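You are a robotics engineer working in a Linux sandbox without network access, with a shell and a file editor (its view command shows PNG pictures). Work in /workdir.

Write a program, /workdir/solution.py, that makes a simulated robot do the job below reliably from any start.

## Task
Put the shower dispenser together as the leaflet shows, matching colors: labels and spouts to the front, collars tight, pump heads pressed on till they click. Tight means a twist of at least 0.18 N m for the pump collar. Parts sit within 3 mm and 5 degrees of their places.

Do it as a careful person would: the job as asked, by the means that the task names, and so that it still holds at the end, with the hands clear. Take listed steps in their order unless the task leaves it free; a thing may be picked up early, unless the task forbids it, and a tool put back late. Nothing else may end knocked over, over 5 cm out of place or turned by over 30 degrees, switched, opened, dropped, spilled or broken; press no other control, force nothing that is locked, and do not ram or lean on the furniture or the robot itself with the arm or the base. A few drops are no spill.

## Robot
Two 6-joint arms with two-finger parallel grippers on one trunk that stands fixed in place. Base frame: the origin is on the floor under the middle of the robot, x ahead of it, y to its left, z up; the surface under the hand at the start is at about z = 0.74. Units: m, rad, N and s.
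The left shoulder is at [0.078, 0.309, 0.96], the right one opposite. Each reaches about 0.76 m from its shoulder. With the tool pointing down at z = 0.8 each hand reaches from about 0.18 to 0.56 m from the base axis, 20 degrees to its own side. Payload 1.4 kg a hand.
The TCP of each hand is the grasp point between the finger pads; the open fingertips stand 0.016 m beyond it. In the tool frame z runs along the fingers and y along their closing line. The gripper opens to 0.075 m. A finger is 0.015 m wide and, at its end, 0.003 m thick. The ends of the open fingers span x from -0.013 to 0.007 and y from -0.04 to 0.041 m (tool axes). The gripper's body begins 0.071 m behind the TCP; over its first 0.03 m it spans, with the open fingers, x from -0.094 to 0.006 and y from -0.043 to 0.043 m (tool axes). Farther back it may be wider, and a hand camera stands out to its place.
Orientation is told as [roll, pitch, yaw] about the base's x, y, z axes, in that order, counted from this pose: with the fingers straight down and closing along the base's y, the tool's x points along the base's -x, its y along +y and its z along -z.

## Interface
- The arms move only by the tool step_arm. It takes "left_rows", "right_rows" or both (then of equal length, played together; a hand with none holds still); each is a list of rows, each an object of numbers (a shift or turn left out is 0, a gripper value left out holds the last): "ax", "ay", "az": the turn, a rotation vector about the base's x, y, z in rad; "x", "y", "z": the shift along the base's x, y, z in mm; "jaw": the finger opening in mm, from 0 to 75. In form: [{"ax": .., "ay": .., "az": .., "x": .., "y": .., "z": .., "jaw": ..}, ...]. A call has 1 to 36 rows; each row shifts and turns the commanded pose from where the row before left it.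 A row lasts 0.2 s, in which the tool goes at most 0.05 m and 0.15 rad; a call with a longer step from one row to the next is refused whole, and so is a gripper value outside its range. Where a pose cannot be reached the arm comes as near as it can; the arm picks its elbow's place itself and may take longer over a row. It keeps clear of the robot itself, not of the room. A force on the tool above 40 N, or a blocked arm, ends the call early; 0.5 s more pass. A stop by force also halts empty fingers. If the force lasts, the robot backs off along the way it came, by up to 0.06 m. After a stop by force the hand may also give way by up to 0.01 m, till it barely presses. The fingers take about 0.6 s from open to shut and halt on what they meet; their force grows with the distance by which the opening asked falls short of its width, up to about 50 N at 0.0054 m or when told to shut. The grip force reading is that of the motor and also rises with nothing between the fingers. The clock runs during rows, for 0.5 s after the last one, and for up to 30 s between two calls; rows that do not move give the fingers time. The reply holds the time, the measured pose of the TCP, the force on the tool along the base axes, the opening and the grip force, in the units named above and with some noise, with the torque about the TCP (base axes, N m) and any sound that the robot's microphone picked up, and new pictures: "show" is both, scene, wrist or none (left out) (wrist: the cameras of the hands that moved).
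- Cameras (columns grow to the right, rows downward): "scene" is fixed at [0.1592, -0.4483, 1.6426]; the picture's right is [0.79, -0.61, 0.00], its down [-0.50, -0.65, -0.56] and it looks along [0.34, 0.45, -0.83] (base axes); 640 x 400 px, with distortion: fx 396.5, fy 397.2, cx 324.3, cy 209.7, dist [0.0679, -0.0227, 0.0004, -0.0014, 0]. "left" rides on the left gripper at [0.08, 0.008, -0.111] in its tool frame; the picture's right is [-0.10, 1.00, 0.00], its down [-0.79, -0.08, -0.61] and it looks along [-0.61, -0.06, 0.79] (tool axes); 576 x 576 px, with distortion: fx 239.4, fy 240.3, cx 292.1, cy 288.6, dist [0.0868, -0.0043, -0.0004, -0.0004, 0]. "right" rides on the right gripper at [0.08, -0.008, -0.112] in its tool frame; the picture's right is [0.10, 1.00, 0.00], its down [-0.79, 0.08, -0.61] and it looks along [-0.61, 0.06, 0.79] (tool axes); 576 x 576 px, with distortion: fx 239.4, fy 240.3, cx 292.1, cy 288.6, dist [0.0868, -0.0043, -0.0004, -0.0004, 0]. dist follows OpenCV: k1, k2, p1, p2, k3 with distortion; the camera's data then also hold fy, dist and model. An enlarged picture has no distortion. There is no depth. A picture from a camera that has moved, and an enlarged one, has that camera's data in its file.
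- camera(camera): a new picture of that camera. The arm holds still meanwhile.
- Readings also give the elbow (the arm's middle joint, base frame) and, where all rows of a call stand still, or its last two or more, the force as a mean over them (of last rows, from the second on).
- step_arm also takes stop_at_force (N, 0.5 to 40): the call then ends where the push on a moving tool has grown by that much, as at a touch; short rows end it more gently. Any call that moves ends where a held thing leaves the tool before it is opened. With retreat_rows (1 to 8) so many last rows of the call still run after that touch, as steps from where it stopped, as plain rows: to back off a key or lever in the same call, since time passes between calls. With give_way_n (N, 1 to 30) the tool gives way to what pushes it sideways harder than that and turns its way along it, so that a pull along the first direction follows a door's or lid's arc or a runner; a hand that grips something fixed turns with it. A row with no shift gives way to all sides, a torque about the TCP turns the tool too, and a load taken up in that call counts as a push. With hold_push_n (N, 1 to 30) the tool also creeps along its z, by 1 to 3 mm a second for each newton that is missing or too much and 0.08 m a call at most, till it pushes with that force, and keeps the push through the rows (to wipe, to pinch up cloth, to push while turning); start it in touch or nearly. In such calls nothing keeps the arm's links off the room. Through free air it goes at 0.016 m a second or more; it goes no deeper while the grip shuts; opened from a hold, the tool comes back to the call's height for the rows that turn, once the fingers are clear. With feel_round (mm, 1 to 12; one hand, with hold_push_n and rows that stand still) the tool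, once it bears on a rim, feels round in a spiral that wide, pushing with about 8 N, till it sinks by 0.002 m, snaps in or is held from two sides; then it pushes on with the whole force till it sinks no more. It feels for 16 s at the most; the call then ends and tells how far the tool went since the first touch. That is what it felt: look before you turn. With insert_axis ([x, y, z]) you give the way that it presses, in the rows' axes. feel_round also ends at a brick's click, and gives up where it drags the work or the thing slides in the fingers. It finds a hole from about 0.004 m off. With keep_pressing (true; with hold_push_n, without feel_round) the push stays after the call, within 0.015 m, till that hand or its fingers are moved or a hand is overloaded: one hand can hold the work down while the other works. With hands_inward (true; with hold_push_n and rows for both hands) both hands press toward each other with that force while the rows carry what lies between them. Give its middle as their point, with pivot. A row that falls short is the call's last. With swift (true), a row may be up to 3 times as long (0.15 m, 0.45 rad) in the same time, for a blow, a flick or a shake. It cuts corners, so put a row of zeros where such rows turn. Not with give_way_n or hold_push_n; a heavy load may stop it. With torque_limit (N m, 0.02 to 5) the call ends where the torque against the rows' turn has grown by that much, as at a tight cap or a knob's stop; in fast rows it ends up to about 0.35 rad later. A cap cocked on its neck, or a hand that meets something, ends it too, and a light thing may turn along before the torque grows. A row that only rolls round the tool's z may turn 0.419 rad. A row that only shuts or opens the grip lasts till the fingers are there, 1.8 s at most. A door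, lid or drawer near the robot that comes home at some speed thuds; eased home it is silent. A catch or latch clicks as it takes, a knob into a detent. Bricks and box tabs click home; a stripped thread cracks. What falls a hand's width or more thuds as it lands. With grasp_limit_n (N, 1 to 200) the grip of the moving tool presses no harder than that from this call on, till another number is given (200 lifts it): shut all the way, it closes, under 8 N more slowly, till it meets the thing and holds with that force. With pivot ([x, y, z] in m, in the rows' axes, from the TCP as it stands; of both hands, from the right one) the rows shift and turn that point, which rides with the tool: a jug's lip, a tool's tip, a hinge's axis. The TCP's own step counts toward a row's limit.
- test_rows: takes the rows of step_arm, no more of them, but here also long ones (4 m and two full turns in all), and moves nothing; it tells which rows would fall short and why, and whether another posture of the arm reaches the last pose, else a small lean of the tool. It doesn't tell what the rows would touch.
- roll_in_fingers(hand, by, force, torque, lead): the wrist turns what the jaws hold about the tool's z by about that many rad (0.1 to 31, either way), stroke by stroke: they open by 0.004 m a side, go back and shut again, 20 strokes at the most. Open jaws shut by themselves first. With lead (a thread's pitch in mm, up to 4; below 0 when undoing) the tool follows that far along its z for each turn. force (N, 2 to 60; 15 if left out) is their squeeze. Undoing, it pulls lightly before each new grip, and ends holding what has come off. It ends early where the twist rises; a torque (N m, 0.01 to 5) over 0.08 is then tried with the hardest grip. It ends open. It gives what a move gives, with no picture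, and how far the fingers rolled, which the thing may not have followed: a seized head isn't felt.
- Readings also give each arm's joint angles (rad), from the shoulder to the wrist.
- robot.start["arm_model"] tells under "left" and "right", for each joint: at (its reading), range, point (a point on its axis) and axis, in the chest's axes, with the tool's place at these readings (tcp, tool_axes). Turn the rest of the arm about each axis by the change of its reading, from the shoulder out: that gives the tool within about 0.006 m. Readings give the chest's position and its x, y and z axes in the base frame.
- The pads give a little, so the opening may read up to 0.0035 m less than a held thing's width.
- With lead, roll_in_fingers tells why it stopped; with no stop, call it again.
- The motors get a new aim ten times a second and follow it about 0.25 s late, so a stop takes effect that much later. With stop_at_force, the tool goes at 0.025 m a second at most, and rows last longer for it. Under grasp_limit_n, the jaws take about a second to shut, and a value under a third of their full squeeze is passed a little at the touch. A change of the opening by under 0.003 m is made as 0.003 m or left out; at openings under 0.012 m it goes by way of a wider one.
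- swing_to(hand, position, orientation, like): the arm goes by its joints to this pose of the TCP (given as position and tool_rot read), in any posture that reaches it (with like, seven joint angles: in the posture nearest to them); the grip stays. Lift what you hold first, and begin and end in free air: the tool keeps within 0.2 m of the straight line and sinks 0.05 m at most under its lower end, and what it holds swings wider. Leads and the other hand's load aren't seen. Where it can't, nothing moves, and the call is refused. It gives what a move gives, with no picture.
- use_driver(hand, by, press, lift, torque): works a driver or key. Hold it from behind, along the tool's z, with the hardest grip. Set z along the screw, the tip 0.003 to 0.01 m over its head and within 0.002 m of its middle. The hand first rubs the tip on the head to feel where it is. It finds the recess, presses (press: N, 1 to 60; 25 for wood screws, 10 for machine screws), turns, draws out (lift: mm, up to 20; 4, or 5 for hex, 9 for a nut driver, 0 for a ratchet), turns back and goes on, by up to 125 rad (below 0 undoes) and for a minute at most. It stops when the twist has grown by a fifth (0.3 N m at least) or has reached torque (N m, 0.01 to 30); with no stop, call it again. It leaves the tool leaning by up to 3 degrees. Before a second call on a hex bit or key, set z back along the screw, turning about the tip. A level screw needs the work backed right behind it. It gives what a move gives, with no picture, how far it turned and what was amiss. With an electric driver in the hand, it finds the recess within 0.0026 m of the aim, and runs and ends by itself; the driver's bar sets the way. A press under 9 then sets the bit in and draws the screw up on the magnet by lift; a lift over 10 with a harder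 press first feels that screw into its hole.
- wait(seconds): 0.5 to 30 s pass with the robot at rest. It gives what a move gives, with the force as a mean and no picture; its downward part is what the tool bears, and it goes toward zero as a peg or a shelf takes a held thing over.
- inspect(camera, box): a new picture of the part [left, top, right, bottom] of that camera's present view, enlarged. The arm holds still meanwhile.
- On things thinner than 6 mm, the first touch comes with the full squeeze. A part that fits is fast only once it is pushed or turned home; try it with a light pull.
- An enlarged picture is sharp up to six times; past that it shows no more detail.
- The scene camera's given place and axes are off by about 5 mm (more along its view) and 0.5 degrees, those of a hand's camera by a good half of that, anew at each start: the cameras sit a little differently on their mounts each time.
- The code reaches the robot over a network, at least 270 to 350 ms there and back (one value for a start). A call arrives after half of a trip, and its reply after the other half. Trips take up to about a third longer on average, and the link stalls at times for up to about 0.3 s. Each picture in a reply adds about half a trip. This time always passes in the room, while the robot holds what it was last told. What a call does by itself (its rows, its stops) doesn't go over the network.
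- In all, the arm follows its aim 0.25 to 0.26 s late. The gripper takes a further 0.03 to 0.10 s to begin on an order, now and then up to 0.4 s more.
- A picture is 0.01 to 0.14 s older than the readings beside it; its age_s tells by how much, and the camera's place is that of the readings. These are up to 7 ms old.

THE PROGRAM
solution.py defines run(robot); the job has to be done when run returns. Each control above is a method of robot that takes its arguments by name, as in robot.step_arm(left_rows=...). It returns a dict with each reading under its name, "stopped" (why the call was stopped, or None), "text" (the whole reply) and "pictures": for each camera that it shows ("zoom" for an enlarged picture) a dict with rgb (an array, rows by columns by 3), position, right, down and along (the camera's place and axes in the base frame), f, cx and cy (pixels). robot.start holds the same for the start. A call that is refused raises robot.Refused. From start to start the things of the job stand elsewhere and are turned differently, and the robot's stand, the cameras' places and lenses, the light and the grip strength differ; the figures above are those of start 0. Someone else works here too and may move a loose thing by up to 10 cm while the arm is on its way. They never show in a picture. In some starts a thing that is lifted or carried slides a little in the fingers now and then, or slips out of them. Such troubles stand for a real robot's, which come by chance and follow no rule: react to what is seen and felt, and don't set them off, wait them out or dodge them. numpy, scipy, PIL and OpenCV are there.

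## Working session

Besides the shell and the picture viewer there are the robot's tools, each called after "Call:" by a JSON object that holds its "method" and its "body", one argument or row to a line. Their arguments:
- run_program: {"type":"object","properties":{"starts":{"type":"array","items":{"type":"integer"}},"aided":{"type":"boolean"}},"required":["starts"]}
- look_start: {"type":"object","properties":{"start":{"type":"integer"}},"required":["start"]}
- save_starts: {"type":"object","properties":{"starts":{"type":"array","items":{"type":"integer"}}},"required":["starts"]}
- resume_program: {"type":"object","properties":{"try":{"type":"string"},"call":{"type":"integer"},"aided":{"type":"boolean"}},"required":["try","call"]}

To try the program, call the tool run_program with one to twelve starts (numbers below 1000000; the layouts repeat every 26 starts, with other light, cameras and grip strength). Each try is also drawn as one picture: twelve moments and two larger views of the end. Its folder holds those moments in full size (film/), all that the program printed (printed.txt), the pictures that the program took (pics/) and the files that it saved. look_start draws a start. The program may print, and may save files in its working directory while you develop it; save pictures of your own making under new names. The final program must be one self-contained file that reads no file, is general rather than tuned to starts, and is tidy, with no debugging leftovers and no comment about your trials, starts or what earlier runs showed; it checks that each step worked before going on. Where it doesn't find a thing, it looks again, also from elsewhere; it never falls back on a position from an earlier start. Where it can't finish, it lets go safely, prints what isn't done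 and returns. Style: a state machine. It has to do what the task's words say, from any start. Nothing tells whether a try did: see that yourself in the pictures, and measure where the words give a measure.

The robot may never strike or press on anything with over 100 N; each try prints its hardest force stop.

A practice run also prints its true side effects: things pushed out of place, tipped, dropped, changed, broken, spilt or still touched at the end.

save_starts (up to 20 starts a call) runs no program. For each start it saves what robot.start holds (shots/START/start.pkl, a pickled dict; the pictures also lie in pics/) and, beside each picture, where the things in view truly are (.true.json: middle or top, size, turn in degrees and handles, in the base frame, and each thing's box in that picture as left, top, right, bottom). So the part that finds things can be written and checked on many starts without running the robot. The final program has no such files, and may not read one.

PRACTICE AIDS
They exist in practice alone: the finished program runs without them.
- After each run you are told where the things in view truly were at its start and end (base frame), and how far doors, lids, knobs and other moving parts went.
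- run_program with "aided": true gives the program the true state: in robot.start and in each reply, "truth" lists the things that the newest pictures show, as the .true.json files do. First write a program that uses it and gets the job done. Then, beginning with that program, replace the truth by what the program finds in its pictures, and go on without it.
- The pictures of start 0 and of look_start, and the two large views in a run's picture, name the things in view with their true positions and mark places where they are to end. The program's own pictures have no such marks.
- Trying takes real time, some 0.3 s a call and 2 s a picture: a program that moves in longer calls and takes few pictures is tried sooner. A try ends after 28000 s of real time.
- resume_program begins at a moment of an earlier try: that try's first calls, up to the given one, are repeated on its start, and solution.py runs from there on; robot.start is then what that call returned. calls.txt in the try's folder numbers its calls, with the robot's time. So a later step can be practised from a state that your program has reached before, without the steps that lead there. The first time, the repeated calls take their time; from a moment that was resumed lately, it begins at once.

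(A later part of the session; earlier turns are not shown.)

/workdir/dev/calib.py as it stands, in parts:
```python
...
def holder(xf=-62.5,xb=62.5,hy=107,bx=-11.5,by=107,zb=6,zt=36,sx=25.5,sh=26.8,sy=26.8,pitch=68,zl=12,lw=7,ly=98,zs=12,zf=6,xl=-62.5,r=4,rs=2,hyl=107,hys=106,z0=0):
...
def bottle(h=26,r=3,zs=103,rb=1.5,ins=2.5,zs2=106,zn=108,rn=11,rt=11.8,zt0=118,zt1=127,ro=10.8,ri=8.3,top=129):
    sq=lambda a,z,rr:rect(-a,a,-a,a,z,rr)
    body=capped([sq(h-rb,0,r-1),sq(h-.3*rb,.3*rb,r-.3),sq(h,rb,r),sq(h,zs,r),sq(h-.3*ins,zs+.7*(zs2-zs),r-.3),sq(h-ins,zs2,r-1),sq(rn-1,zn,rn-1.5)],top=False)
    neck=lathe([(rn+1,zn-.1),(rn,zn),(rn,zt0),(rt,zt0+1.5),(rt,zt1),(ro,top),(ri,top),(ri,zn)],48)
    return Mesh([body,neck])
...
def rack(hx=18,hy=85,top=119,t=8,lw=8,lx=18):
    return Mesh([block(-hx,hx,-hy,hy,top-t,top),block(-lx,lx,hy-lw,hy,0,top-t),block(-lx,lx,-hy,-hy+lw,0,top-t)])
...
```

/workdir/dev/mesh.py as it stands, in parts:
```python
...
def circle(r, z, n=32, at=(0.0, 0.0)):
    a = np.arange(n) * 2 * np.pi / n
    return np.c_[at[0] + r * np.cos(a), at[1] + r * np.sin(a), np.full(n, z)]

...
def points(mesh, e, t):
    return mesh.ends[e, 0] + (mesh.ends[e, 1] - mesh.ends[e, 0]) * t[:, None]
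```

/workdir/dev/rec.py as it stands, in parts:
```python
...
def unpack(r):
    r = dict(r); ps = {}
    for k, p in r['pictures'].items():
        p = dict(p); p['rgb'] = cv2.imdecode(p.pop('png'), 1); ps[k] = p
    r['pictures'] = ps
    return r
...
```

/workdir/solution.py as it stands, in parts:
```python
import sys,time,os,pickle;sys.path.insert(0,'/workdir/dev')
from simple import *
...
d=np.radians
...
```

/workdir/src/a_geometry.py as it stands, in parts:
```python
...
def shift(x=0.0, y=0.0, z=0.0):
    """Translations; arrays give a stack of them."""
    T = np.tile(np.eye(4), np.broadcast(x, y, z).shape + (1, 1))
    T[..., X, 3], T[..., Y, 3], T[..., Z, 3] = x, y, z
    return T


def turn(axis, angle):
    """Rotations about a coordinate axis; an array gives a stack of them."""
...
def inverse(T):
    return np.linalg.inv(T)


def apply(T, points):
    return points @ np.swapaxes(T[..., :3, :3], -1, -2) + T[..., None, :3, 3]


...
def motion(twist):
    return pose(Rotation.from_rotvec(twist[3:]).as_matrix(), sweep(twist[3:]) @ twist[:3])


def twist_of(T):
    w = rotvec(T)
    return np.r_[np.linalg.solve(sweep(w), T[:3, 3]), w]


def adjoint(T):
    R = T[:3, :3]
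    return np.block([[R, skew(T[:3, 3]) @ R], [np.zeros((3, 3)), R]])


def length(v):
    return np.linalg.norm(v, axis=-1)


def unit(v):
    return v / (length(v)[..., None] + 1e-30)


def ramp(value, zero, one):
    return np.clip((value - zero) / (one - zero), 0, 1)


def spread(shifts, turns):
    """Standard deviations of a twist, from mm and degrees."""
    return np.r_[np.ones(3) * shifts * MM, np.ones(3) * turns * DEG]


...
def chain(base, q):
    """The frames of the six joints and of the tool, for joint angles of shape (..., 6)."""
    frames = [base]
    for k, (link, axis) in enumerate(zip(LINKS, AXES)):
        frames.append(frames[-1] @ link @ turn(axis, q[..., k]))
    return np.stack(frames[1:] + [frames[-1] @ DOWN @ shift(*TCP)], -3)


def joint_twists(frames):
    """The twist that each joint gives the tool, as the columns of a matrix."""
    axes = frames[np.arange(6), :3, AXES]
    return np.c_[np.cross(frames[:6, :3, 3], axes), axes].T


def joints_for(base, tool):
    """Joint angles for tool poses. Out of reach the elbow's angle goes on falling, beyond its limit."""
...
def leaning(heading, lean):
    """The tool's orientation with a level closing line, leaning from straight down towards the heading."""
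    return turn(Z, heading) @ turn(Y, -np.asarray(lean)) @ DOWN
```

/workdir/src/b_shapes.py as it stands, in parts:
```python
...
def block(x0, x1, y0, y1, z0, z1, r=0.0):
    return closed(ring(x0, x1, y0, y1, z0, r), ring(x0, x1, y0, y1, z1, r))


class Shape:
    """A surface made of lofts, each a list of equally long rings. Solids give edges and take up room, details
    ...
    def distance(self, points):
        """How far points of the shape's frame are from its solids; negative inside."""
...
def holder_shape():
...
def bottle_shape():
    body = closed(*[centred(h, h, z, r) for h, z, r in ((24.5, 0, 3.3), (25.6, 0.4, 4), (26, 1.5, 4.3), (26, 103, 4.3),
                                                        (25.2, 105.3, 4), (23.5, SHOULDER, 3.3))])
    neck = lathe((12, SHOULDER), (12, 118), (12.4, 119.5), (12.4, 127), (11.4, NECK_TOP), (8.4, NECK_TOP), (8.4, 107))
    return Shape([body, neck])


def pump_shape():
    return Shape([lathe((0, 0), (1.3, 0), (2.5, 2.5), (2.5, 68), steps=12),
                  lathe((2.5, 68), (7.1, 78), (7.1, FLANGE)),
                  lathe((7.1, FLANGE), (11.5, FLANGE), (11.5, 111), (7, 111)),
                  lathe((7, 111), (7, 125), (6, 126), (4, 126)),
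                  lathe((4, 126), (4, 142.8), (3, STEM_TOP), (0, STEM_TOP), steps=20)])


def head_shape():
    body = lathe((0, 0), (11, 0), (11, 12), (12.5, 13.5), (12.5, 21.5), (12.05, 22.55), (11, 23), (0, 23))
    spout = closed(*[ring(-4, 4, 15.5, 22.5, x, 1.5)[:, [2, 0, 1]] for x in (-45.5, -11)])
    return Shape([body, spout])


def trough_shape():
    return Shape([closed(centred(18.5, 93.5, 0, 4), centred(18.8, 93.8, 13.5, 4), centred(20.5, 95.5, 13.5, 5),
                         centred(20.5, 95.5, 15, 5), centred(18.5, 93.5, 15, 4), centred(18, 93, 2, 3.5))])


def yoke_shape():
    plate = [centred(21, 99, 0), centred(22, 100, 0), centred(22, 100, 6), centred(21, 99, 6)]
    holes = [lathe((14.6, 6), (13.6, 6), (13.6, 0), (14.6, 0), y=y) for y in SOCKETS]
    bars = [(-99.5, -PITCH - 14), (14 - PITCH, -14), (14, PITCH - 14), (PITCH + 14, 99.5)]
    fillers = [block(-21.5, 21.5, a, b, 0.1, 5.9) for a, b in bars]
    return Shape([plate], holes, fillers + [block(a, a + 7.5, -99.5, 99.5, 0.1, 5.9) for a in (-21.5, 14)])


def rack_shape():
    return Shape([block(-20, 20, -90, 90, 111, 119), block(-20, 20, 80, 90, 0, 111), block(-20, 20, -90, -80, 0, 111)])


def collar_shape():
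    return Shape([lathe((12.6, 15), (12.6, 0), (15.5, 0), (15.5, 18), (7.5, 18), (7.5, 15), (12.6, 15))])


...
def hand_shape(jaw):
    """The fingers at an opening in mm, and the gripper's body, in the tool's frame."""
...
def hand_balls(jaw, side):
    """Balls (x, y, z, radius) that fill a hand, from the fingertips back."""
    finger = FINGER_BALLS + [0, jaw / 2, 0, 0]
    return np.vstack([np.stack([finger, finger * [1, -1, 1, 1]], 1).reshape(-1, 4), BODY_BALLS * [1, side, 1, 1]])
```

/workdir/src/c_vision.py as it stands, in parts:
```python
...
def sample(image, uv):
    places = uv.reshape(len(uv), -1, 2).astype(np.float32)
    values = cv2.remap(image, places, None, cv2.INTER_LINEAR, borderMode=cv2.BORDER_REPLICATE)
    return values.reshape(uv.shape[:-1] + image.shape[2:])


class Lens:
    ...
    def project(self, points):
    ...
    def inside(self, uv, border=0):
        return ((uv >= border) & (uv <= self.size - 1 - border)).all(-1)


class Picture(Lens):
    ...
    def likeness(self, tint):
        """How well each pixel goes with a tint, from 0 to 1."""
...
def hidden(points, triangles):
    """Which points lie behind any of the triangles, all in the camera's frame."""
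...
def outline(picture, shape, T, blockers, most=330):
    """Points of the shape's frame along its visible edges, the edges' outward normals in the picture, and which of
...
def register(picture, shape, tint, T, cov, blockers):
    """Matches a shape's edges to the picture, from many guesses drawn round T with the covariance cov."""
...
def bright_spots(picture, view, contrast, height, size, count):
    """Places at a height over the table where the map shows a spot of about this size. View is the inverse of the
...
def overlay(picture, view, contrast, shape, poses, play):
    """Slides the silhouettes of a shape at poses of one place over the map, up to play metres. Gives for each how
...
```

```bash
cd /workdir/src && cat > d_belief.py <<'E'
# ------------------------------------------------------------------------------------------------- the estimate

class Belief:
    """A Kalman filter over the small errors of everything that is estimated, six numbers for each."""

    def __init__(self):
        self.cov = np.zeros((0, 0))
        self.members = []

    def add(self, member, sigma):
        self.cov = np.pad(self.cov, (0, 6))
        self.cov[-6:, -6:] = np.diag(sigma ** 2)
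        self.members.append(member)
        return slice(len(self.cov) - 6, len(self.cov))

    def relative(self, a, b):
        """The pose of frame b in frame a, and how the errors twist it."""
        return inverse(a.pose) @ b.pose, adjoint(inverse(b.pose)) @ (b.jacobian() - a.jacobian())

    def learn(self, a, b, T, info, pull=0.0):
        """Takes in a measurement of the pose of frame b in frame a."""
        x = np.zeros(len(self.cov))
        for _ in range(3):
            now, J = self.relative(a, b)
            gain = self.cov @ J.T @ np.linalg.inv(np.eye(6) + info @ J @ self.cov @ J.T)
            step = gain @ (pull - info @ (twist_of(inverse(T) @ now) - J @ x)) - x
            x += step
            for member in self.members:
                member.correct(step[member.slot])
        self.cov -= gain @ (info @ J @ self.cov)
        self.cov = (self.cov + self.cov.T) / 2


class JointErrors:
    def __init__(self, belief, sigma):
        self.belief, self.sigma, self.value = belief, sigma, np.zeros(6)
        self.slot = belief.add(self, sigma)

    def correct(self, step):
        self.value += step

    def fade(self, kept):
        """Keeps only this share of what is known of each error."""
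        cov = self.belief.cov
        self.value *= kept
        cov[self.slot] *= kept[:, None]
        cov[:, self.slot] *= kept
        cov[self.slot, self.slot] += np.diag(self.sigma ** 2 * (1 - kept ** 2))


class Room:
    """The frame that all others hang on."""
    pose = np.eye(4)

    @staticmethod
    def jacobian():
        return 0.0


class Frame:
    """An estimated pose that rides on a parent frame."""

    def __init__(self, belief, parent, local, sigma):
        self.belief, self.parent, self.local = belief, parent, local
        self.slot = belief.add(self, sigma)

    @property
    def pose(self):
        return self.parent.pose @ self.local

    def jacobian(self):
        J = np.zeros((6, len(self.belief.cov)))
        J[:, self.slot] = adjoint(self.pose)
        return J + self.parent.jacobian()

    def correct(self, step):
        self.local = self.local @ motion(step)

    def cov_along(self, axes, sigma, about=(0, 0, 0)):
        """The covariance of a twist whose deviations are given along other axes, about a point of this frame."""
        A = adjoint(pose(self.pose[:3, :3].T @ axes[:3, :3], about))
        return (A * sigma ** 2) @ A.T

    def loosen(self, sigma, axes=Room.pose, about=(0, 0, 0)):
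        self.belief.cov[self.slot, self.slot] += self.cov_along(axes, sigma, about)

    def restart(self, parent, T, sigma, about=(0, 0, 0)):
        """Forgets what was known, and takes the frame to be at the pose T."""
        self.parent, self.local = parent, inverse(parent.pose) @ T
        self.belief.cov[self.slot] = self.belief.cov[:, self.slot] = 0
        self.loosen(sigma, about=about)

    def hang_on(self, parent):
        """Lets the frame ride on another parent from now on, with all that is known of it."""
        self.local, J = self.belief.relative(parent, self)
        self.parent = parent
        cov = self.belief.cov
        cov[self.slot] = J @ cov
        cov[:, self.slot] = cov @ J.T

    def rename(self, change):
        """Turns the frame within its thing, by one of the thing's symmetries."""
        A, cov = adjoint(inverse(change)), self.belief.cov
        self.local = self.local @ change
        cov[self.slot] = A @ cov[self.slot]
        cov[:, self.slot] = cov[:, self.slot] @ A.T


E
cat > e_arm.py <<'E'
# ------------------------------------------------------------------------------------------------------ the arms

STIFFNESS = np.array([80.0, 80.0, 80.0, 10.0, 10.0, 10.0])
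PLAY = np.array([0.17, 0.0, 0.0, 0.17, 0.17, 0.17]) * DEG
HAND_WEIGHT, HAND_CENTRE = np.array([0.0, 0.0, -8.0]), np.array([-0.035, 0.0, -0.11])
OPEN = 75 * MM


class Arm:
    """One arm. Its angles q are those of the links; the commands lead them by what friction takes."""

    def __init__(self, belief, name, start):
        self.name, self.side = name, SIDES[name]
        self.mount = shift(0.06, 0.3 * self.side, 0.96)
        self.base = Frame(belief, Room, self.mount, spread(8, 0.6))
        self.offset = JointErrors(belief, np.array([0.8, 0.8, 0.8, 2.6, 2.2, 2.6]) * DEG)
        self.wander = JointErrors(belief, np.array([0.08, 0.12, 0.1, 0.15, 0.15, 0.15]) * DEG)
        self.lead = np.array([[-0.47, -0.85, -0.85, -0.7, -0.65, -0.6], [0.47, 0.8, 0.5, 0.9, 0.75, 0.7]]) * DEG
        self.command = self.link = joints_for(self.mount, self.read_pose(start))
        self.jaw = self.width = start[name + '_gripper_width']
        self.held = None
        self.lens = Lens(start['pictures'][name])
        self.eye = inverse(self.read_pose(start)) @ Picture(start['pictures'][name], None).read
        self.camera = Frame(belief, self, self.eye, spread(3.2, 0.25))
        self.solved = (None, None)

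    def read_pose(self, reply):
        R = Rotation.from_euler('xyz', reply[self.name + '_tool_rot']).as_matrix()
        return pose(R, reply[self.name + '_position']) @ DOWN

    @property
    def errors(self):
        return self.offset.value + self.wander.value

    @property
    def q(self):
        return self.link + self.errors

    @property
    def frames(self):
        key = self.q.tobytes() + self.base.local.tobytes()
        if key != self.solved[0]:
            self.solved = key, chain(self.base.pose, self.q)
        return self.solved[1]

    @property
    def pose(self):
        return self.frames[-1]

    def jacobian(self):
        J = self.base.jacobian()
        J[:, self.offset.slot] = J[:, self.wander.slot] = joint_twists(self.frames)
        return J

    def joints(self, tools):
        return joints_for(self.base.pose, tools)

    def tools(self, q):
        return chain(self.base.pose, q)[..., -1, :, :]

    def margin(self, q):
        """How far the joints are from their nearest limit, both as they are and as they are read."""
        slack = np.abs(self.offset.value) / 2
        middle = q - self.offset.value / 2
        return (np.minimum(middle - LOWEST, HIGHEST - middle) - slack).min(-1)

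    def balls(self, q, jaw):
        """Balls that fill the hand and the forearm, for joint angles of shape (..., 6)."""
        frames = chain(self.base.pose, q)
        hand = hand_balls(jaw, self.side)
        elbow, wrist = frames[..., 2, None, :3, 3], frames[..., 3, None, :3, 3]
        forearm = wrist + (elbow - wrist) * np.array([[0.0], [0.25], [0.5], [0.75]])
        return np.concatenate([apply(frames[..., -1, :, :], hand[:, :3]), forearm], -2), np.r_[hand[:, 3], [0.05] * 4]

    def take_reading(self, tool, moved=False):
        """Works out where the links are from where the motors are, with the play between them."""
        read = joints_for(self.mount, tool)
        frames = chain(self.mount, read)
        weight = np.r_[HAND_WEIGHT, np.cross(apply(frames[-1], HAND_CENTRE[None])[0], HAND_WEIGHT)]
        load = weight @ joint_twists(frames) / STIFFNESS - (self.command - read)
        link = np.where(np.abs(load) > 0.1 * DEG, read + PLAY * np.sign(load),
                        np.clip(self.link, read - PLAY, read + PLAY))
        gone = np.abs(link - self.link)
        self.wander.fade(np.exp(-gone.max() / 0.5 - np.minimum(gone / DEG, 0.15) - (0.02 if moved else 0.003)))
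        self.link = link

    def commands(self, path, force=None):
        """The commands that take the links along a path of angles, and press with a force (a twist's dual) there."""
        out, lead = [], self.command - self.link
        for step, q in zip(np.diff(path, axis=0), path[1:]):
            fresh = np.where(step > 0, self.lead[1], self.lead[0]) * (0.8 + 0.2 * ramp(np.abs(step), 0, DEG))
            lead = np.where(np.abs(step) > 0.04 * DEG, fresh, np.clip(lead, *(0.6 * self.lead)))
            out.append(q - self.errors + lead)
        return np.array(out)

    def give_under(self, force, point):
        """By how much the commands must lead for the tool to press with a force at a point."""
        return np.r_[force, np.cross(point, force)] @ joint_twists(self.frames) / STIFFNESS

    def learn_friction(self, path):
        """After a free move: notes by how much the joints that went far stay behind their commands."""
        last = path[-1] - path[max(len(path) - 4, 0)]
        steady = (np.abs(last) > 0.8 * DEG) & (last * (path[-1] - path[-2]) > 0)
        for j in np.nonzero(steady)[0]:
            row = int(last[j] > 0)
            self.lead[row, j] += 0.2 * np.clip(self.command[j] - self.link[j] - self.lead[row, j], -DEG, DEG)


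E
cat > f_parts.py <<'E'
# ----------------------------------------------------------------------------------------------------- the parts

PAD = 6 * MM
ALL_ROUND = np.arange(0, 360, 10)


def grips(point, headings, leans, width):
    """Tool poses in a part's frame that have the pads at a point, each with the width that they close on."""
    heading, lean = (a.ravel() * DEG for a in np.meshgrid(headings, leans))
    return shift(*np.array(point) * MM) @ leaning(heading, lean) @ shift(z=-PAD), np.full(len(lean), width * MM)


@dataclass
class Rest:
    """A way to lie on the table: the pose at yaw 0, the yaws to try in a search and how well the pose then holds."""
    pose: np.ndarray
    yaws: np.ndarray
    sigma: np.ndarray


def standing(yaws=(0,), height=0.0, sigma=(0.4, 0.25)):
    return Rest(shift(z=height * MM), np.array(yaws) * DEG, spread([6, 6, sigma[0]], [sigma[1], sigma[1], 8]))


def lying(height, tilt=90, sigma=(6, 6)):
    return Rest(shift(z=height * MM) @ turn(Y, tilt * DEG), np.arange(0, 360, 15) * DEG,
                spread([8, 8, sigma[0]], [sigma[1], sigma[1], 8]))


@dataclass
class Kind:
    """A kind of part. Size is that of the spot that it makes in a picture, yaws are those at which it may be put in
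    its place, and entry is how far above its place it can first touch."""
    shape: Shape
    size: float
    rests: list
    holds: list = field(default_factory=list)
    yaws: tuple = (0,)
    entry: float = 0.0

    def __post_init__(self):
        if self.holds:
            self.grips, self.widths = (np.concatenate(column) for column in zip(*self.holds))


UPRIGHT, ANY_LEAN = np.arange(-12, 80, 6), np.arange(-135, 180, 7.5)
HOLDER = Kind(holder_shape(), 0.12, [standing(range(-40, 41, 8), sigma=(0.2, 0.05))])
RACK = Kind(rack_shape(), 0.07, [standing(range(-24, 25, 8), sigma=(0.2, 0.05))])
TROUGH = Kind(trough_shape(), 0.06, [standing(range(0, 180, 6))],
              [grips((x, 0, 18.5), (90, 270), UPRIGHT, 2) for x in (-19.5, 19.5)], (0, 180), 6 * MM)
BOTTLE = Kind(bottle_shape(), 0.07, [standing(range(0, 90, 10), sigma=(4, 3)), lying(22, sigma=(8, 8)), lying(14, 72)],
              [grips((0, 0, 123), ALL_ROUND, ANY_LEAN, 24)]
              + [grips((0, 0, z), (0, 90, 180, 270), ANY_LEAN, 52) for z in (25, 55, 85)], entry=28 * MM)
YOKE = Kind(yoke_shape(), 0.06, [standing(range(0, 180, 6), 12, (3, 0.4))],
            [grips((0, 0, 9), (90, 270), UPRIGHT, 44)], (0, 180), 23 * MM)
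PUMP = Kind(pump_shape(), 0.025, [lying(2.5, 85, (3, 2))], [grips((0, 0, 126), ALL_ROUND, UPRIGHT, 14),
                                                            grips((0, 0, 93), ALL_ROUND, ANY_LEAN, 14)],
            range(0, 360, 20), 108 * MM)
COLLAR = Kind(collar_shape(), 0.03, [standing()], [grips((0, 0, 15), ALL_ROUND, UPRIGHT, 31)], range(0, 360, 20),
              38 * MM)
HEAD = Kind(head_shape(), 0.028, [standing(range(0, 360, 15))],
            [grips((0, 0, 19), [h for h in ALL_ROUND if abs(np.cos(h * DEG)) > 0.6], UPRIGHT, 25)], entry=12 * MM)


class Thing(Frame):
    def __init__(self, belief, name, kind, tint):
        super().__init__(belief, Room, np.eye(4), spread(1, 1))
        self.name, self.kind, self.shape, self.tint = name, kind, kind.shape, tint
        self.known = self.placed = False
        self.label = np.zeros(4)

    @property
    def centre(self):
        return apply(self.pose, self.shape.centre[None])[0]

    @property
    def tilt(self):
        return np.arccos(np.clip(self.pose[Z, Z], -1, 1))


E
cat > g_world.py <<'E'
# ----------------------------------------------------------------------------------------------------- the world

BOARD_IN_RACK = shift(-0.11, 0.26)
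BOARD_HALF, TABLE_AREA = np.array([0.16, 0.39]), np.array([[-0.21, -0.52], [0.36, 0.56]])
LEAFLET = shift(0.18, 0.01) @ turn(Y, 24 * DEG), Shape([block(0, 80, -215, 215, 0, 290)])
TRAY = shift(0.25, 0.39), Shape([block(0, 330, -100, 100, -8, 12)])
PLATFORM = np.eye(4), Shape([block(-300, 150, -420, 420, 500, 950)])
MATCHED, FOUND = 0.36, 0.45


class World:
    """What is known of the arms and the things, and how pictures add to it."""

    def __init__(self, start):
        self.belief = belief = Belief()
        self.arms = [Arm(belief, name, start) for name in SIDES]
        self.holder, self.rack = Thing(belief, 'holder', HOLDER, 'wood'), Thing(belief, 'rack', RACK, 'wood')
        self.trough, self.yoke = Thing(belief, 'trough', TROUGH, 'white'), Thing(belief, 'yoke', YOKE, 'wood')
        self.bottles = [Thing(belief, colour + ' bottle', BOTTLE, colour) for colour in COLOURS]
        self.heads = [Thing(belief, colour + ' head', HEAD, colour) for colour in COLOURS]
        self.pumps = [Thing(belief, f'pump {k}', PUMP, 'white') for k in (1, 2, 3)]
        self.collars = [Thing(belief, f'collar {k}', COLLAR, 'black') for k in (1, 2, 3)]
        self.things = [self.holder, self.rack, *self.bottles, self.yoke, self.trough, *self.pumps, *self.collars,
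                       *self.heads]

    @property
    def board(self):
        return self.rack.pose @ BOARD_IN_RACK

    def other(self, arm):
        return self.arms[arm is self.arms[0]]

    def known(self, *but):
        return [thing for thing in self.things if thing.known and thing not in but]

    def ground(self, points, border=0.0):
        """The height of the mat or the table under points."""
        if not self.rack.known:
            return np.full(points.shape[:-1], MAT)
        on_board = (np.abs(apply(inverse(self.board), points)[..., :2]) < BOARD_HALF + border).all(-1)
        return np.where(on_board, MAT, TABLE)

    def on_table(self, points):
        if not self.rack.known:
            return np.ones(len(points), bool)
        xy = apply(inverse(self.board), points)[:, :2]
        return ((xy > TABLE_AREA[0]) & (xy < TABLE_AREA[1])).all(1)

    def blockers(self, camera, but=None):
        """The triangles, in a camera's frame, of all that may hide a thing."""
        view = inverse(camera.pose)
        bodies = [(thing.pose, thing.shape) for thing in self.known(but)]
        bodies += [(arm.pose, hand_shape(round(arm.width / MM))) for arm in self.arms]
        return np.vstack([apply(view @ T, shape.triangles) for T, shape in bodies])

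    def match(self, picture, thing, T=None, cov=0.0):
        """Matches a thing's outline where it is thought to be, or else at the pose T."""
        seen, J = self.belief.relative(picture.camera, thing)
        if T is not None:
            seen, J = inverse(picture.camera.pose) @ T, adjoint(inverse(T)) @ picture.camera.jacobian()
        return register(picture, thing.shape, thing.tint, seen, J @ self.belief.cov @ J.T + cov,
                        self.blockers(picture.camera, thing))

    def accept(self, picture, thing, match):
        self.belief.learn(picture.camera, thing, match.T, match.info, match.pull)
        if thing.kind is BOTTLE and not thing.placed:
            self.read_label(picture, thing)

    def watch(self, picture, thing):
        """Corrects the estimate by a thing in a picture. Tells whether it is there, or None if that can't be seen."""
        match = self.match(picture, thing)
        if match.points < 20:
            return None
        if match.support > MATCHED:
            self.accept(picture, thing, match)
        return bool(match.support > MATCHED)

    def check_mount(self, picture, arm):
        """Finds from the fingers' outline where the camera sits on its hand."""
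        T, J = self.belief.relative(arm.camera, arm)
        shape = hand_shape(round(arm.width / MM))
        match = register(picture, shape, 'black', T, J @ self.belief.cov @ J.T, np.zeros((0, 3, 3)))
        if match.support > MATCHED:
            self.belief.learn(arm.camera, arm, match.T, 0.3 * match.info, 0.3 * match.pull)

    def guesses(self, picture, thing):
        """Poses on the table at which the picture may show a thing, the likeliest first."""
        view, contrast, kind = inverse(picture.camera.pose), picture.contrast(thing.tint), thing.kind
        found = []
        for rest in kind.rests:
            centre = apply(rest.pose, kind.shape.centre[None])[0]
            spots = bright_spots(picture, view, contrast, MAT + centre[Z], kind.size, 40)
            spots = spots[self.on_table(spots)]
            for other in self.known(thing):
                spots = spots[other.shape.distance(apply(inverse(other.pose), spots)) > 0.006]
            for spot in spots[:7 if kind is COLLAR else 4]:
                poses = (shift(*spot[:2], self.ground(spot[None], 0.01)[0]) @ turn(Z, rest.yaws)
                         @ shift(*-centre[:2]) @ rest.pose)
                fits = overlay(picture, view, contrast, kind.shape, poses, 0.008 + 0.5 * kind.shape.radius)
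                found += [(score, T, rest) for score, T in sorted(fits, key=lambda fit: -fit[0])[:2]]
        found.sort(key=lambda guess: -guess[0])
        return [guess for guess in found if guess[0] > max(0.2, 0.6 * found[0][0])]

    def search(self, pictures, thing):
        """Looks for a thing anywhere on the table. Tells whether it was found."""
        guesses = [(*guess, picture) for picture in pictures for guess in self.guesses(picture, thing)]
        best = None
        for score, T, rest, picture in sorted(guesses, key=lambda guess: -guess[0])[:6]:
            A = adjoint(pose(T[:3, :3].T, thing.shape.centre))
            match = self.match(picture, thing, T, (A * rest.sigma ** 2) @ A.T)
            centre = apply(picture.camera.pose @ match.T, thing.shape.centre[None])
            free = all(o.shape.distance(apply(inverse(o.pose), centre))[0] > 0.004 for o in self.known(thing))
            merit = match.support + 0.5 * min(score, 0.8) + 0.1 * np.log(min(match.points + 1, 150))
            if free and match.points >= 20 and match.support > FOUND and (best is None or merit > best[0]):
                best = merit, T, rest, picture, match
        if best is None:
            return False
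        _, T, rest, picture, match = best
        thing.restart(Room, T, rest.sigma * [5, 5, 1, 1, 1, 2], thing.shape.centre)
        thing.known, thing.label = True, np.zeros(4)
        self.accept(picture, thing, match)
        return True

    def read_label(self, picture, bottle):
        """Gathers which face of a bottle has the label, and turns the bottle's frame to have it at -x."""
        T = inverse(picture.camera.pose) @ bottle.pose
        label = [(-26, y, z) for y in (-14, 0, 14) for z in (50, 60, 70, 80, 89)]
        bare = [(-26, y, z) for y in (-14, 0, 14) for z in (12, 22, 33, 99)]
        blockers = self.blockers(picture.camera, bottle)
        for k in range(4):
            face = T @ turn(Z, k * np.pi / 2)
            P = apply(face, np.array(label + bare) * MM)
            uv = picture.project(P)
            seen = picture.inside(uv) & (unit(P) @ face[:3, X] > 0.2) & ~hidden(P, blockers)
            like = sample(picture.likeness(bottle.tint), uv[:, None])[:, 0]
            on, off = like[:len(label)][seen[:len(label)]], like[len(label):][seen[len(label):]]
            if len(on) >= 5 and len(off) >= 3 and off.mean() > 0.6:
                bottle.label[k] += np.clip(5 * (off.mean() - on.mean() - 0.4), -1, 1)
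        k = int(np.argmax(bottle.label))
        bottle.rename(turn(Z, k * np.pi / 2))
        bottle.label = np.roll(bottle.label, -k)


E
cat > /workdir/build.sh <<'E'
#!/bin/bash
# joins the sources into dev/main.py (the self-contained program)
cat /workdir/src/[a-z]_*.py > /workdir/dev/main.py
E
chmod +x /workdir/build.sh; /workdir/build.sh
cat > /workdir/dev/dbg.py <<'E'
"""development helpers for main.py"""
import sys,pickle,json,time
sys.path.insert(0,'/workdir/dev')
import numpy as np,cv2
import main as M
from main import *
import rec
from PIL import Image
np.set_printoptions(precision=2,suppress=True,linewidth=200)
def save(ims,out='/workdir/v/a.png',cols=3,scale=1):
    if scale!=1: ims=[cv2.resize(i,None,fx=scale,fy=scale,interpolation=cv2.INTER_AREA) for i in ims]
    h=max(i.shape[0] for i in ims);w=max(i.shape[1] for i in ims);rows=(len(ims)+cols-1)//cols
    A=np.zeros((rows*h,min(cols,len(ims))*w,3),np.uint8)
    for k,i in enumerate(ims): A[k//cols*h:k//cols*h+i.shape[0],k%cols*w:k%cols*w+i.shape[1]]=i
    Image.fromarray(A).save(out)
def draw(w,pic,text='',things=None,gamma=.75,hands=False):
    im=np.uint8(255*(pic.rgb/255)**gamma).copy()
    items=[(t.pose,t.shape,t) for t in (things or w.known())]+[(a.pose,hand_shape(round(a.width/MM)),None) for a in w.arms if hands]
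    for P,shape,t in items:
        T=inverse(pic.camera.pose)@P
        X_,n,rim=outline(pic,shape,T,w.blockers(pic.camera,t) if t else np.zeros((0,3,3)),most=200)
        for p in pic.project(apply(T,X_)): cv2.circle(im,(int(p[0]*16),int(p[1]*16)),10,(255,0,0) if t and t.tint not in('orange','wood') else (0,60,255),-1,cv2.LINE_AA,4)
    cv2.putText(im,str(text),(4,22),0,.7,(0,0,0),4);cv2.putText(im,str(text),(4,22),0,.7,(255,255,0),2)
    return im
NAMES={'holder':'holder','trough':'trough','yoke':'yoke','teal bottle':'shampoo','purple bottle':'conditioner','orange bottle':'body wash','teal head':'teal pump','purple head':'purple pump','orange head':'orange pump','pump':'dip tube','collar':'collar'}
def compare(w,truth):
    """errors against the truth, after matching the holders"""
    H=[t for t in truth if 'holder' in t['name']]
    G=np.eye(4)
    if H and w.holder.known: G=shift(*H[0]['centre'][:2],MAT)@turn(Z,np.radians(H[0]['yaw']+90))@inverse(w.holder.pose)
    out={}
    for t in w.things:
        key=NAMES.get(t.name) or NAMES.get(t.name.split()[0])
        c=[x for x in truth if key and key in x['name']]
        if not c: continue
        if not t.known: out[t.name]=None;continue
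        P=G@t.pose;ce=apply(P,t.shape.centre[None])[0];x=min(c,key=lambda x:length(ce-x['centre']))
        per={BOTTLE_:360 for BOTTLE_ in ()}.get(0) or (360 if t.kind in(BOTTLE,HEAD) else 180)
        dy=0 if t.kind in(PUMP,COLLAR) or x['tilt']>30 else (np.degrees(np.arctan2(P[1,0],P[0,0]))-90-x['yaw']+per/2)%per-per/2
        out[t.name]=np.r_[(ce-x['centre'])*1e3,dy,np.degrees(t.tilt)-x['tilt']]
    return out
def fmt(e): return ' | '.join('%s %s'%(k,'--' if v is None else ' '.join('%.1f'%x for x in v)) for k,v in e.items())
E
cat > /workdir/t.py <<'E'
from dev.dbg import *
for s in (7,10,2,4):
    L=rec.load(f'runs/007_start{s}/rec.pkl');st=rec.unpack(L[0][3]);w=World(st);A={a.name:a for a in w.arms}
    for a in w.arms:
        w.check_mount(Picture(st['pictures'][a.name],a.camera),a);print('mount',twist_of(inverse(a.eye)@a.camera.local)[:3]*1e3,end=' ')
    print();truth={(t['name'],tuple(t['centre'])):t for l in L for t in l[3]['truth']};ims=[];seen=set()
    for n,name,kw,r,tag in L[1:58]:
        r=rec.unpack(r)
        for a in w.arms:
            for row in kw.get(a.name+'_rows',[]):
                T=chain(a.mount,a.command)[-1];T=pose(Rotation.from_rotvec([row.get(k,0) for k in('ax','ay','az')]).as_matrix()@T[:3,:3],T[:3,3]+np.array([row.get(k,0) for k in 'xyz'])*MM);a.command=joints_for(a.mount,T)
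            if name=='step_arm': a.take_reading(a.read_pose(r),True)
        if name=='camera':
            a=A[kw['camera']];p=Picture(r['pictures'][a.name],a.camera);a.take_reading(p.read@inverse(a.eye));t0=time.process_time()
            before=inverse(a.camera.pose)@w.holder.pose
            if not w.holder.known: res=w.search([p],w.holder)
            else: res=w.watch(p,w.holder)
            m=w.match(p,w.holder);d=twist_of(inverse(before)@inverse(a.camera.pose)@w.holder.pose)
            t1=time.process_time()-t0
            print('%s%.2f:%.1f'%('' if res else 'X',m.support,length(d[:3])*1e3),end=' ')
            if a.name in seen and w.holder.known and n%8<2:
                for t in w.things[1:]:
                    if t.kind is not PUMP: w.watch(p,t) if t.known else w.search([p],t)
                ims.append(draw(w,p,n));print('[%.2f %.1fs]'%(t1,time.process_time()-t0),end=' ')
            seen.add(a.name)
    print();print(fmt(compare(w,list(truth.values()))))
    if s==int(sys.argv[1]): save(ims[:6],scale=.85)
E
cd /workdir && python3 t.py 2
```

```text
mount [-1.55  1.33 -6.94] mount [-3.59 -2.95 -4.19] 
0.55:875.3 0.60:3.0 0.68:2.4 [0.19 2.8s] 0.62:1.8 0.64:1.7 0.69:3.2 0.65:0.5 [0.19 1.7s] 0.69:0.6 0.68:0.5 0.57:3.5 0.61:1.0 [0.19 1.6s] 0.66:0.6 0.64:12.4 0.64:4.1 [0.13 1.6s] 0.63:3.2 0.62:1.3 0.63:0.5 0.62:0.5 [0.17 1.2s] 0.61:1.6 0.70:2.1 0.61:0.5 0.67:3.5 [0.18 1.3s] 0.68:1.7 0.70:0.8 
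holder 0.0 0.0 0.0 0.0 0.0 | teal bottle 1.3 4.7 -2.9 -179.0 2.0 | purple bottle 5.8 10.9 -5.2 -1.4 3.3 | orange bottle 42.3 -4.2 -41.9 -1.7 91.8 | yoke -0.2 -0.1 0.3 -0.1 0.1 | trough -- | pump 1 -- | pump 2 -- | pump 3 -- | collar 1 -0.0 -0.3 0.2 0.0 0.3 | collar 2 -0.3 -0.3 0.1 0.0 0.1 | collar 3 -0.2 0.1 0.8 0.0 0.1 | teal head -1.4 1.4 0.2 1.6 0.0 | purple head -0.3 0.5 0.6 0.6 0.0 | orange head -0.9 1.5 0.3 0.7 0.1
mount [-0.59 -3.07  0.01] mount [ 0.22 -1.64 -1.95] 
X0.00:0.0 0.64:910.5 0.70:4.4 [0.22 2.7s] 0.67:3.9 0.67:0.8 0.71:2.0 0.67:1.7 [0.13 1.3s] 0.66:2.2 0.63:1.4 0.68:2.2 0.66:0.6 [0.16 1.2s] 0.72:0.5 0.65:12.9 0.68:1.9 [0.18 1.0s] 0.64:2.5 0.66:1.9 0.69:2.9 0.68:0.3 [0.15 0.8s] 0.67:1.0 0.68:1.7 0.67:0.8 0.69:0.5 [0.17 0.8s] 0.67:0.5 0.69:1.1 
holder 0.0 -0.0 0.0 0.0 0.0 | teal bottle 0.8 0.6 -0.3 -0.2 0.2 | purple bottle 1.4 1.8 -0.4 0.5 1.5 | orange bottle 1.0 0.2 -0.3 0.5 0.3 | yoke -0.4 -0.5 0.3 -0.2 0.1 | trough -- | pump 1 -- | pump 2 -- | pump 3 -- | collar 1 -0.0 -0.4 0.2 0.0 0.2 | collar 2 -0.3 -0.1 0.4 0.0 0.3 | collar 3 -0.3 -0.2 0.5 0.0 0.2 | teal head -0.1 1.6 0.0 -0.3 0.0 | purple head 0.8 0.5 0.1 -0.3 0.1 | orange head 0.5 1.6 0.2 1.0 0.0
mount [ 0.61 -2.5  -1.83] mount [ 0.45 -4.73  0.58] 
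0.67:911.5 0.69:1.2 0.62:3.8 [0.20 2.6s] 0.64:3.4 0.66:1.4 0.66:4.0 0.66:0.8 [0.19 2.3s] 0.63:1.1 0.66:1.0 0.62:1.8 0.68:0.7 [0.14 1.6s] 0.69:0.5 0.71:14.2 0.64:3.0 [0.16 1.3s] 0.66:3.4 0.61:0.9 0.62:1.9 0.68:1.2 [0.17 0.9s] 0.67:2.4 0.64:1.5 0.65:0.7 0.63:0.4 [0.15 0.8s] 0.63:2.1 0.69:1.1 
holder 0.0 0.0 -0.0 0.0 0.0 | teal bottle 21.5 34.1 -33.2 -138.9 91.0 | purple bottle 2.1 5.1 -2.8 0.0 -0.7 | orange bottle 1.1 0.5 -0.3 0.0 0.4 | yoke 442.8 722.2 -2.4 87.6 0.3 | trough 261.8 503.6 -7.3 -22.2 0.2 | pump 1 -- | pump 2 -- | pump 3 -- | collar 1 -0.0 -0.3 0.5 0.0 0.3 | collar 2 -- | collar 3 -- | teal head 0.6 -0.8 0.6 6.2 0.1 | purple head 21.2 10.3 0.6 -88.3 0.1 | orange head --
mount [-1.25  0.65  1.16] mount [-4.62 -0.85  2.52] 
0.68:913.8 0.65:21.7 0.71:2.0 [0.12 2.0s] 0.73:1.3 0.62:0.7 0.67:1.3 0.77:1.7 [0.16 0.9s] 0.66:1.4 0.71:1.0 0.65:2.3 0.68:1.9 [0.15 0.9s] 0.61:1.6 0.74:13.0 0.63:3.5 [0.18 1.4s] 0.67:0.9 0.68:1.6 0.61:0.7 0.62:2.7 [0.15 0.6s] 0.66:2.8 0.60:1.5 0.62:0.7 0.61:1.6 [0.16 0.7s] 0.63:1.2 0.60:1.0 
holder 0.0 -0.0 -0.0 0.0 0.0 | teal bottle 7.1 54.3 -10.7 -99.3 7.6 | purple bottle 89.7 237.0 -63.0 115.1 85.3 | orange bottle 56.1 -455.0 -31.0 -64.2 70.1 | yoke -1.1 -0.5 1.4 0.1 0.2 | trough -17.0 -512.7 -7.7 -29.2 0.2 | pump 1 -- | pump 2 -- | pump 3 -- | collar 1 -0.8 -0.1 0.5 0.0 0.2 | collar 2 -0.4 -2.1 -0.5 0.0 0.0 | collar 3 -0.4 -1.6 -0.4 0.0 0.0 | teal head -0.9 1.6 0.2 5.0 0.0 | purple head -1.2 3.7 -0.4 -0.9 0.1 | orange head 11.6 -13.6 0.4 77.3 0.1
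```

```bash
cd /workdir; ls; wc -l src/*.py dev/*.py; cat build.sh
```

```text
E006.pkl
build.sh
cams006.pkl
dev
err007.pkl
err007b.pkl
errD.pkl
kin0.py
mont.py
pics
rack006.pkl
runs
shots
solution.py
src
start0
t.py
t2.py
t3.py
v
   149 src/a_geometry.py
   157 src/b_shapes.py
   229 src/c_vision.py
   108 src/d_belief.py
   108 src/e_arm.py
    80 src/f_parts.py
   143 src/g_world.py
   106 dev/calib.py
    42 dev/dbg.py
    66 dev/kin.py
   974 dev/main.py
   134 dev/mesh.py
    35 dev/rec.py
    49 dev/simple.py
    26 dev/tools.py
  2406 total
#!/bin/bash
# joins the sources into dev/main.py (the self-contained program)
cat /workdir/src/[a-z]_*.py > /workdir/dev/main.py
```

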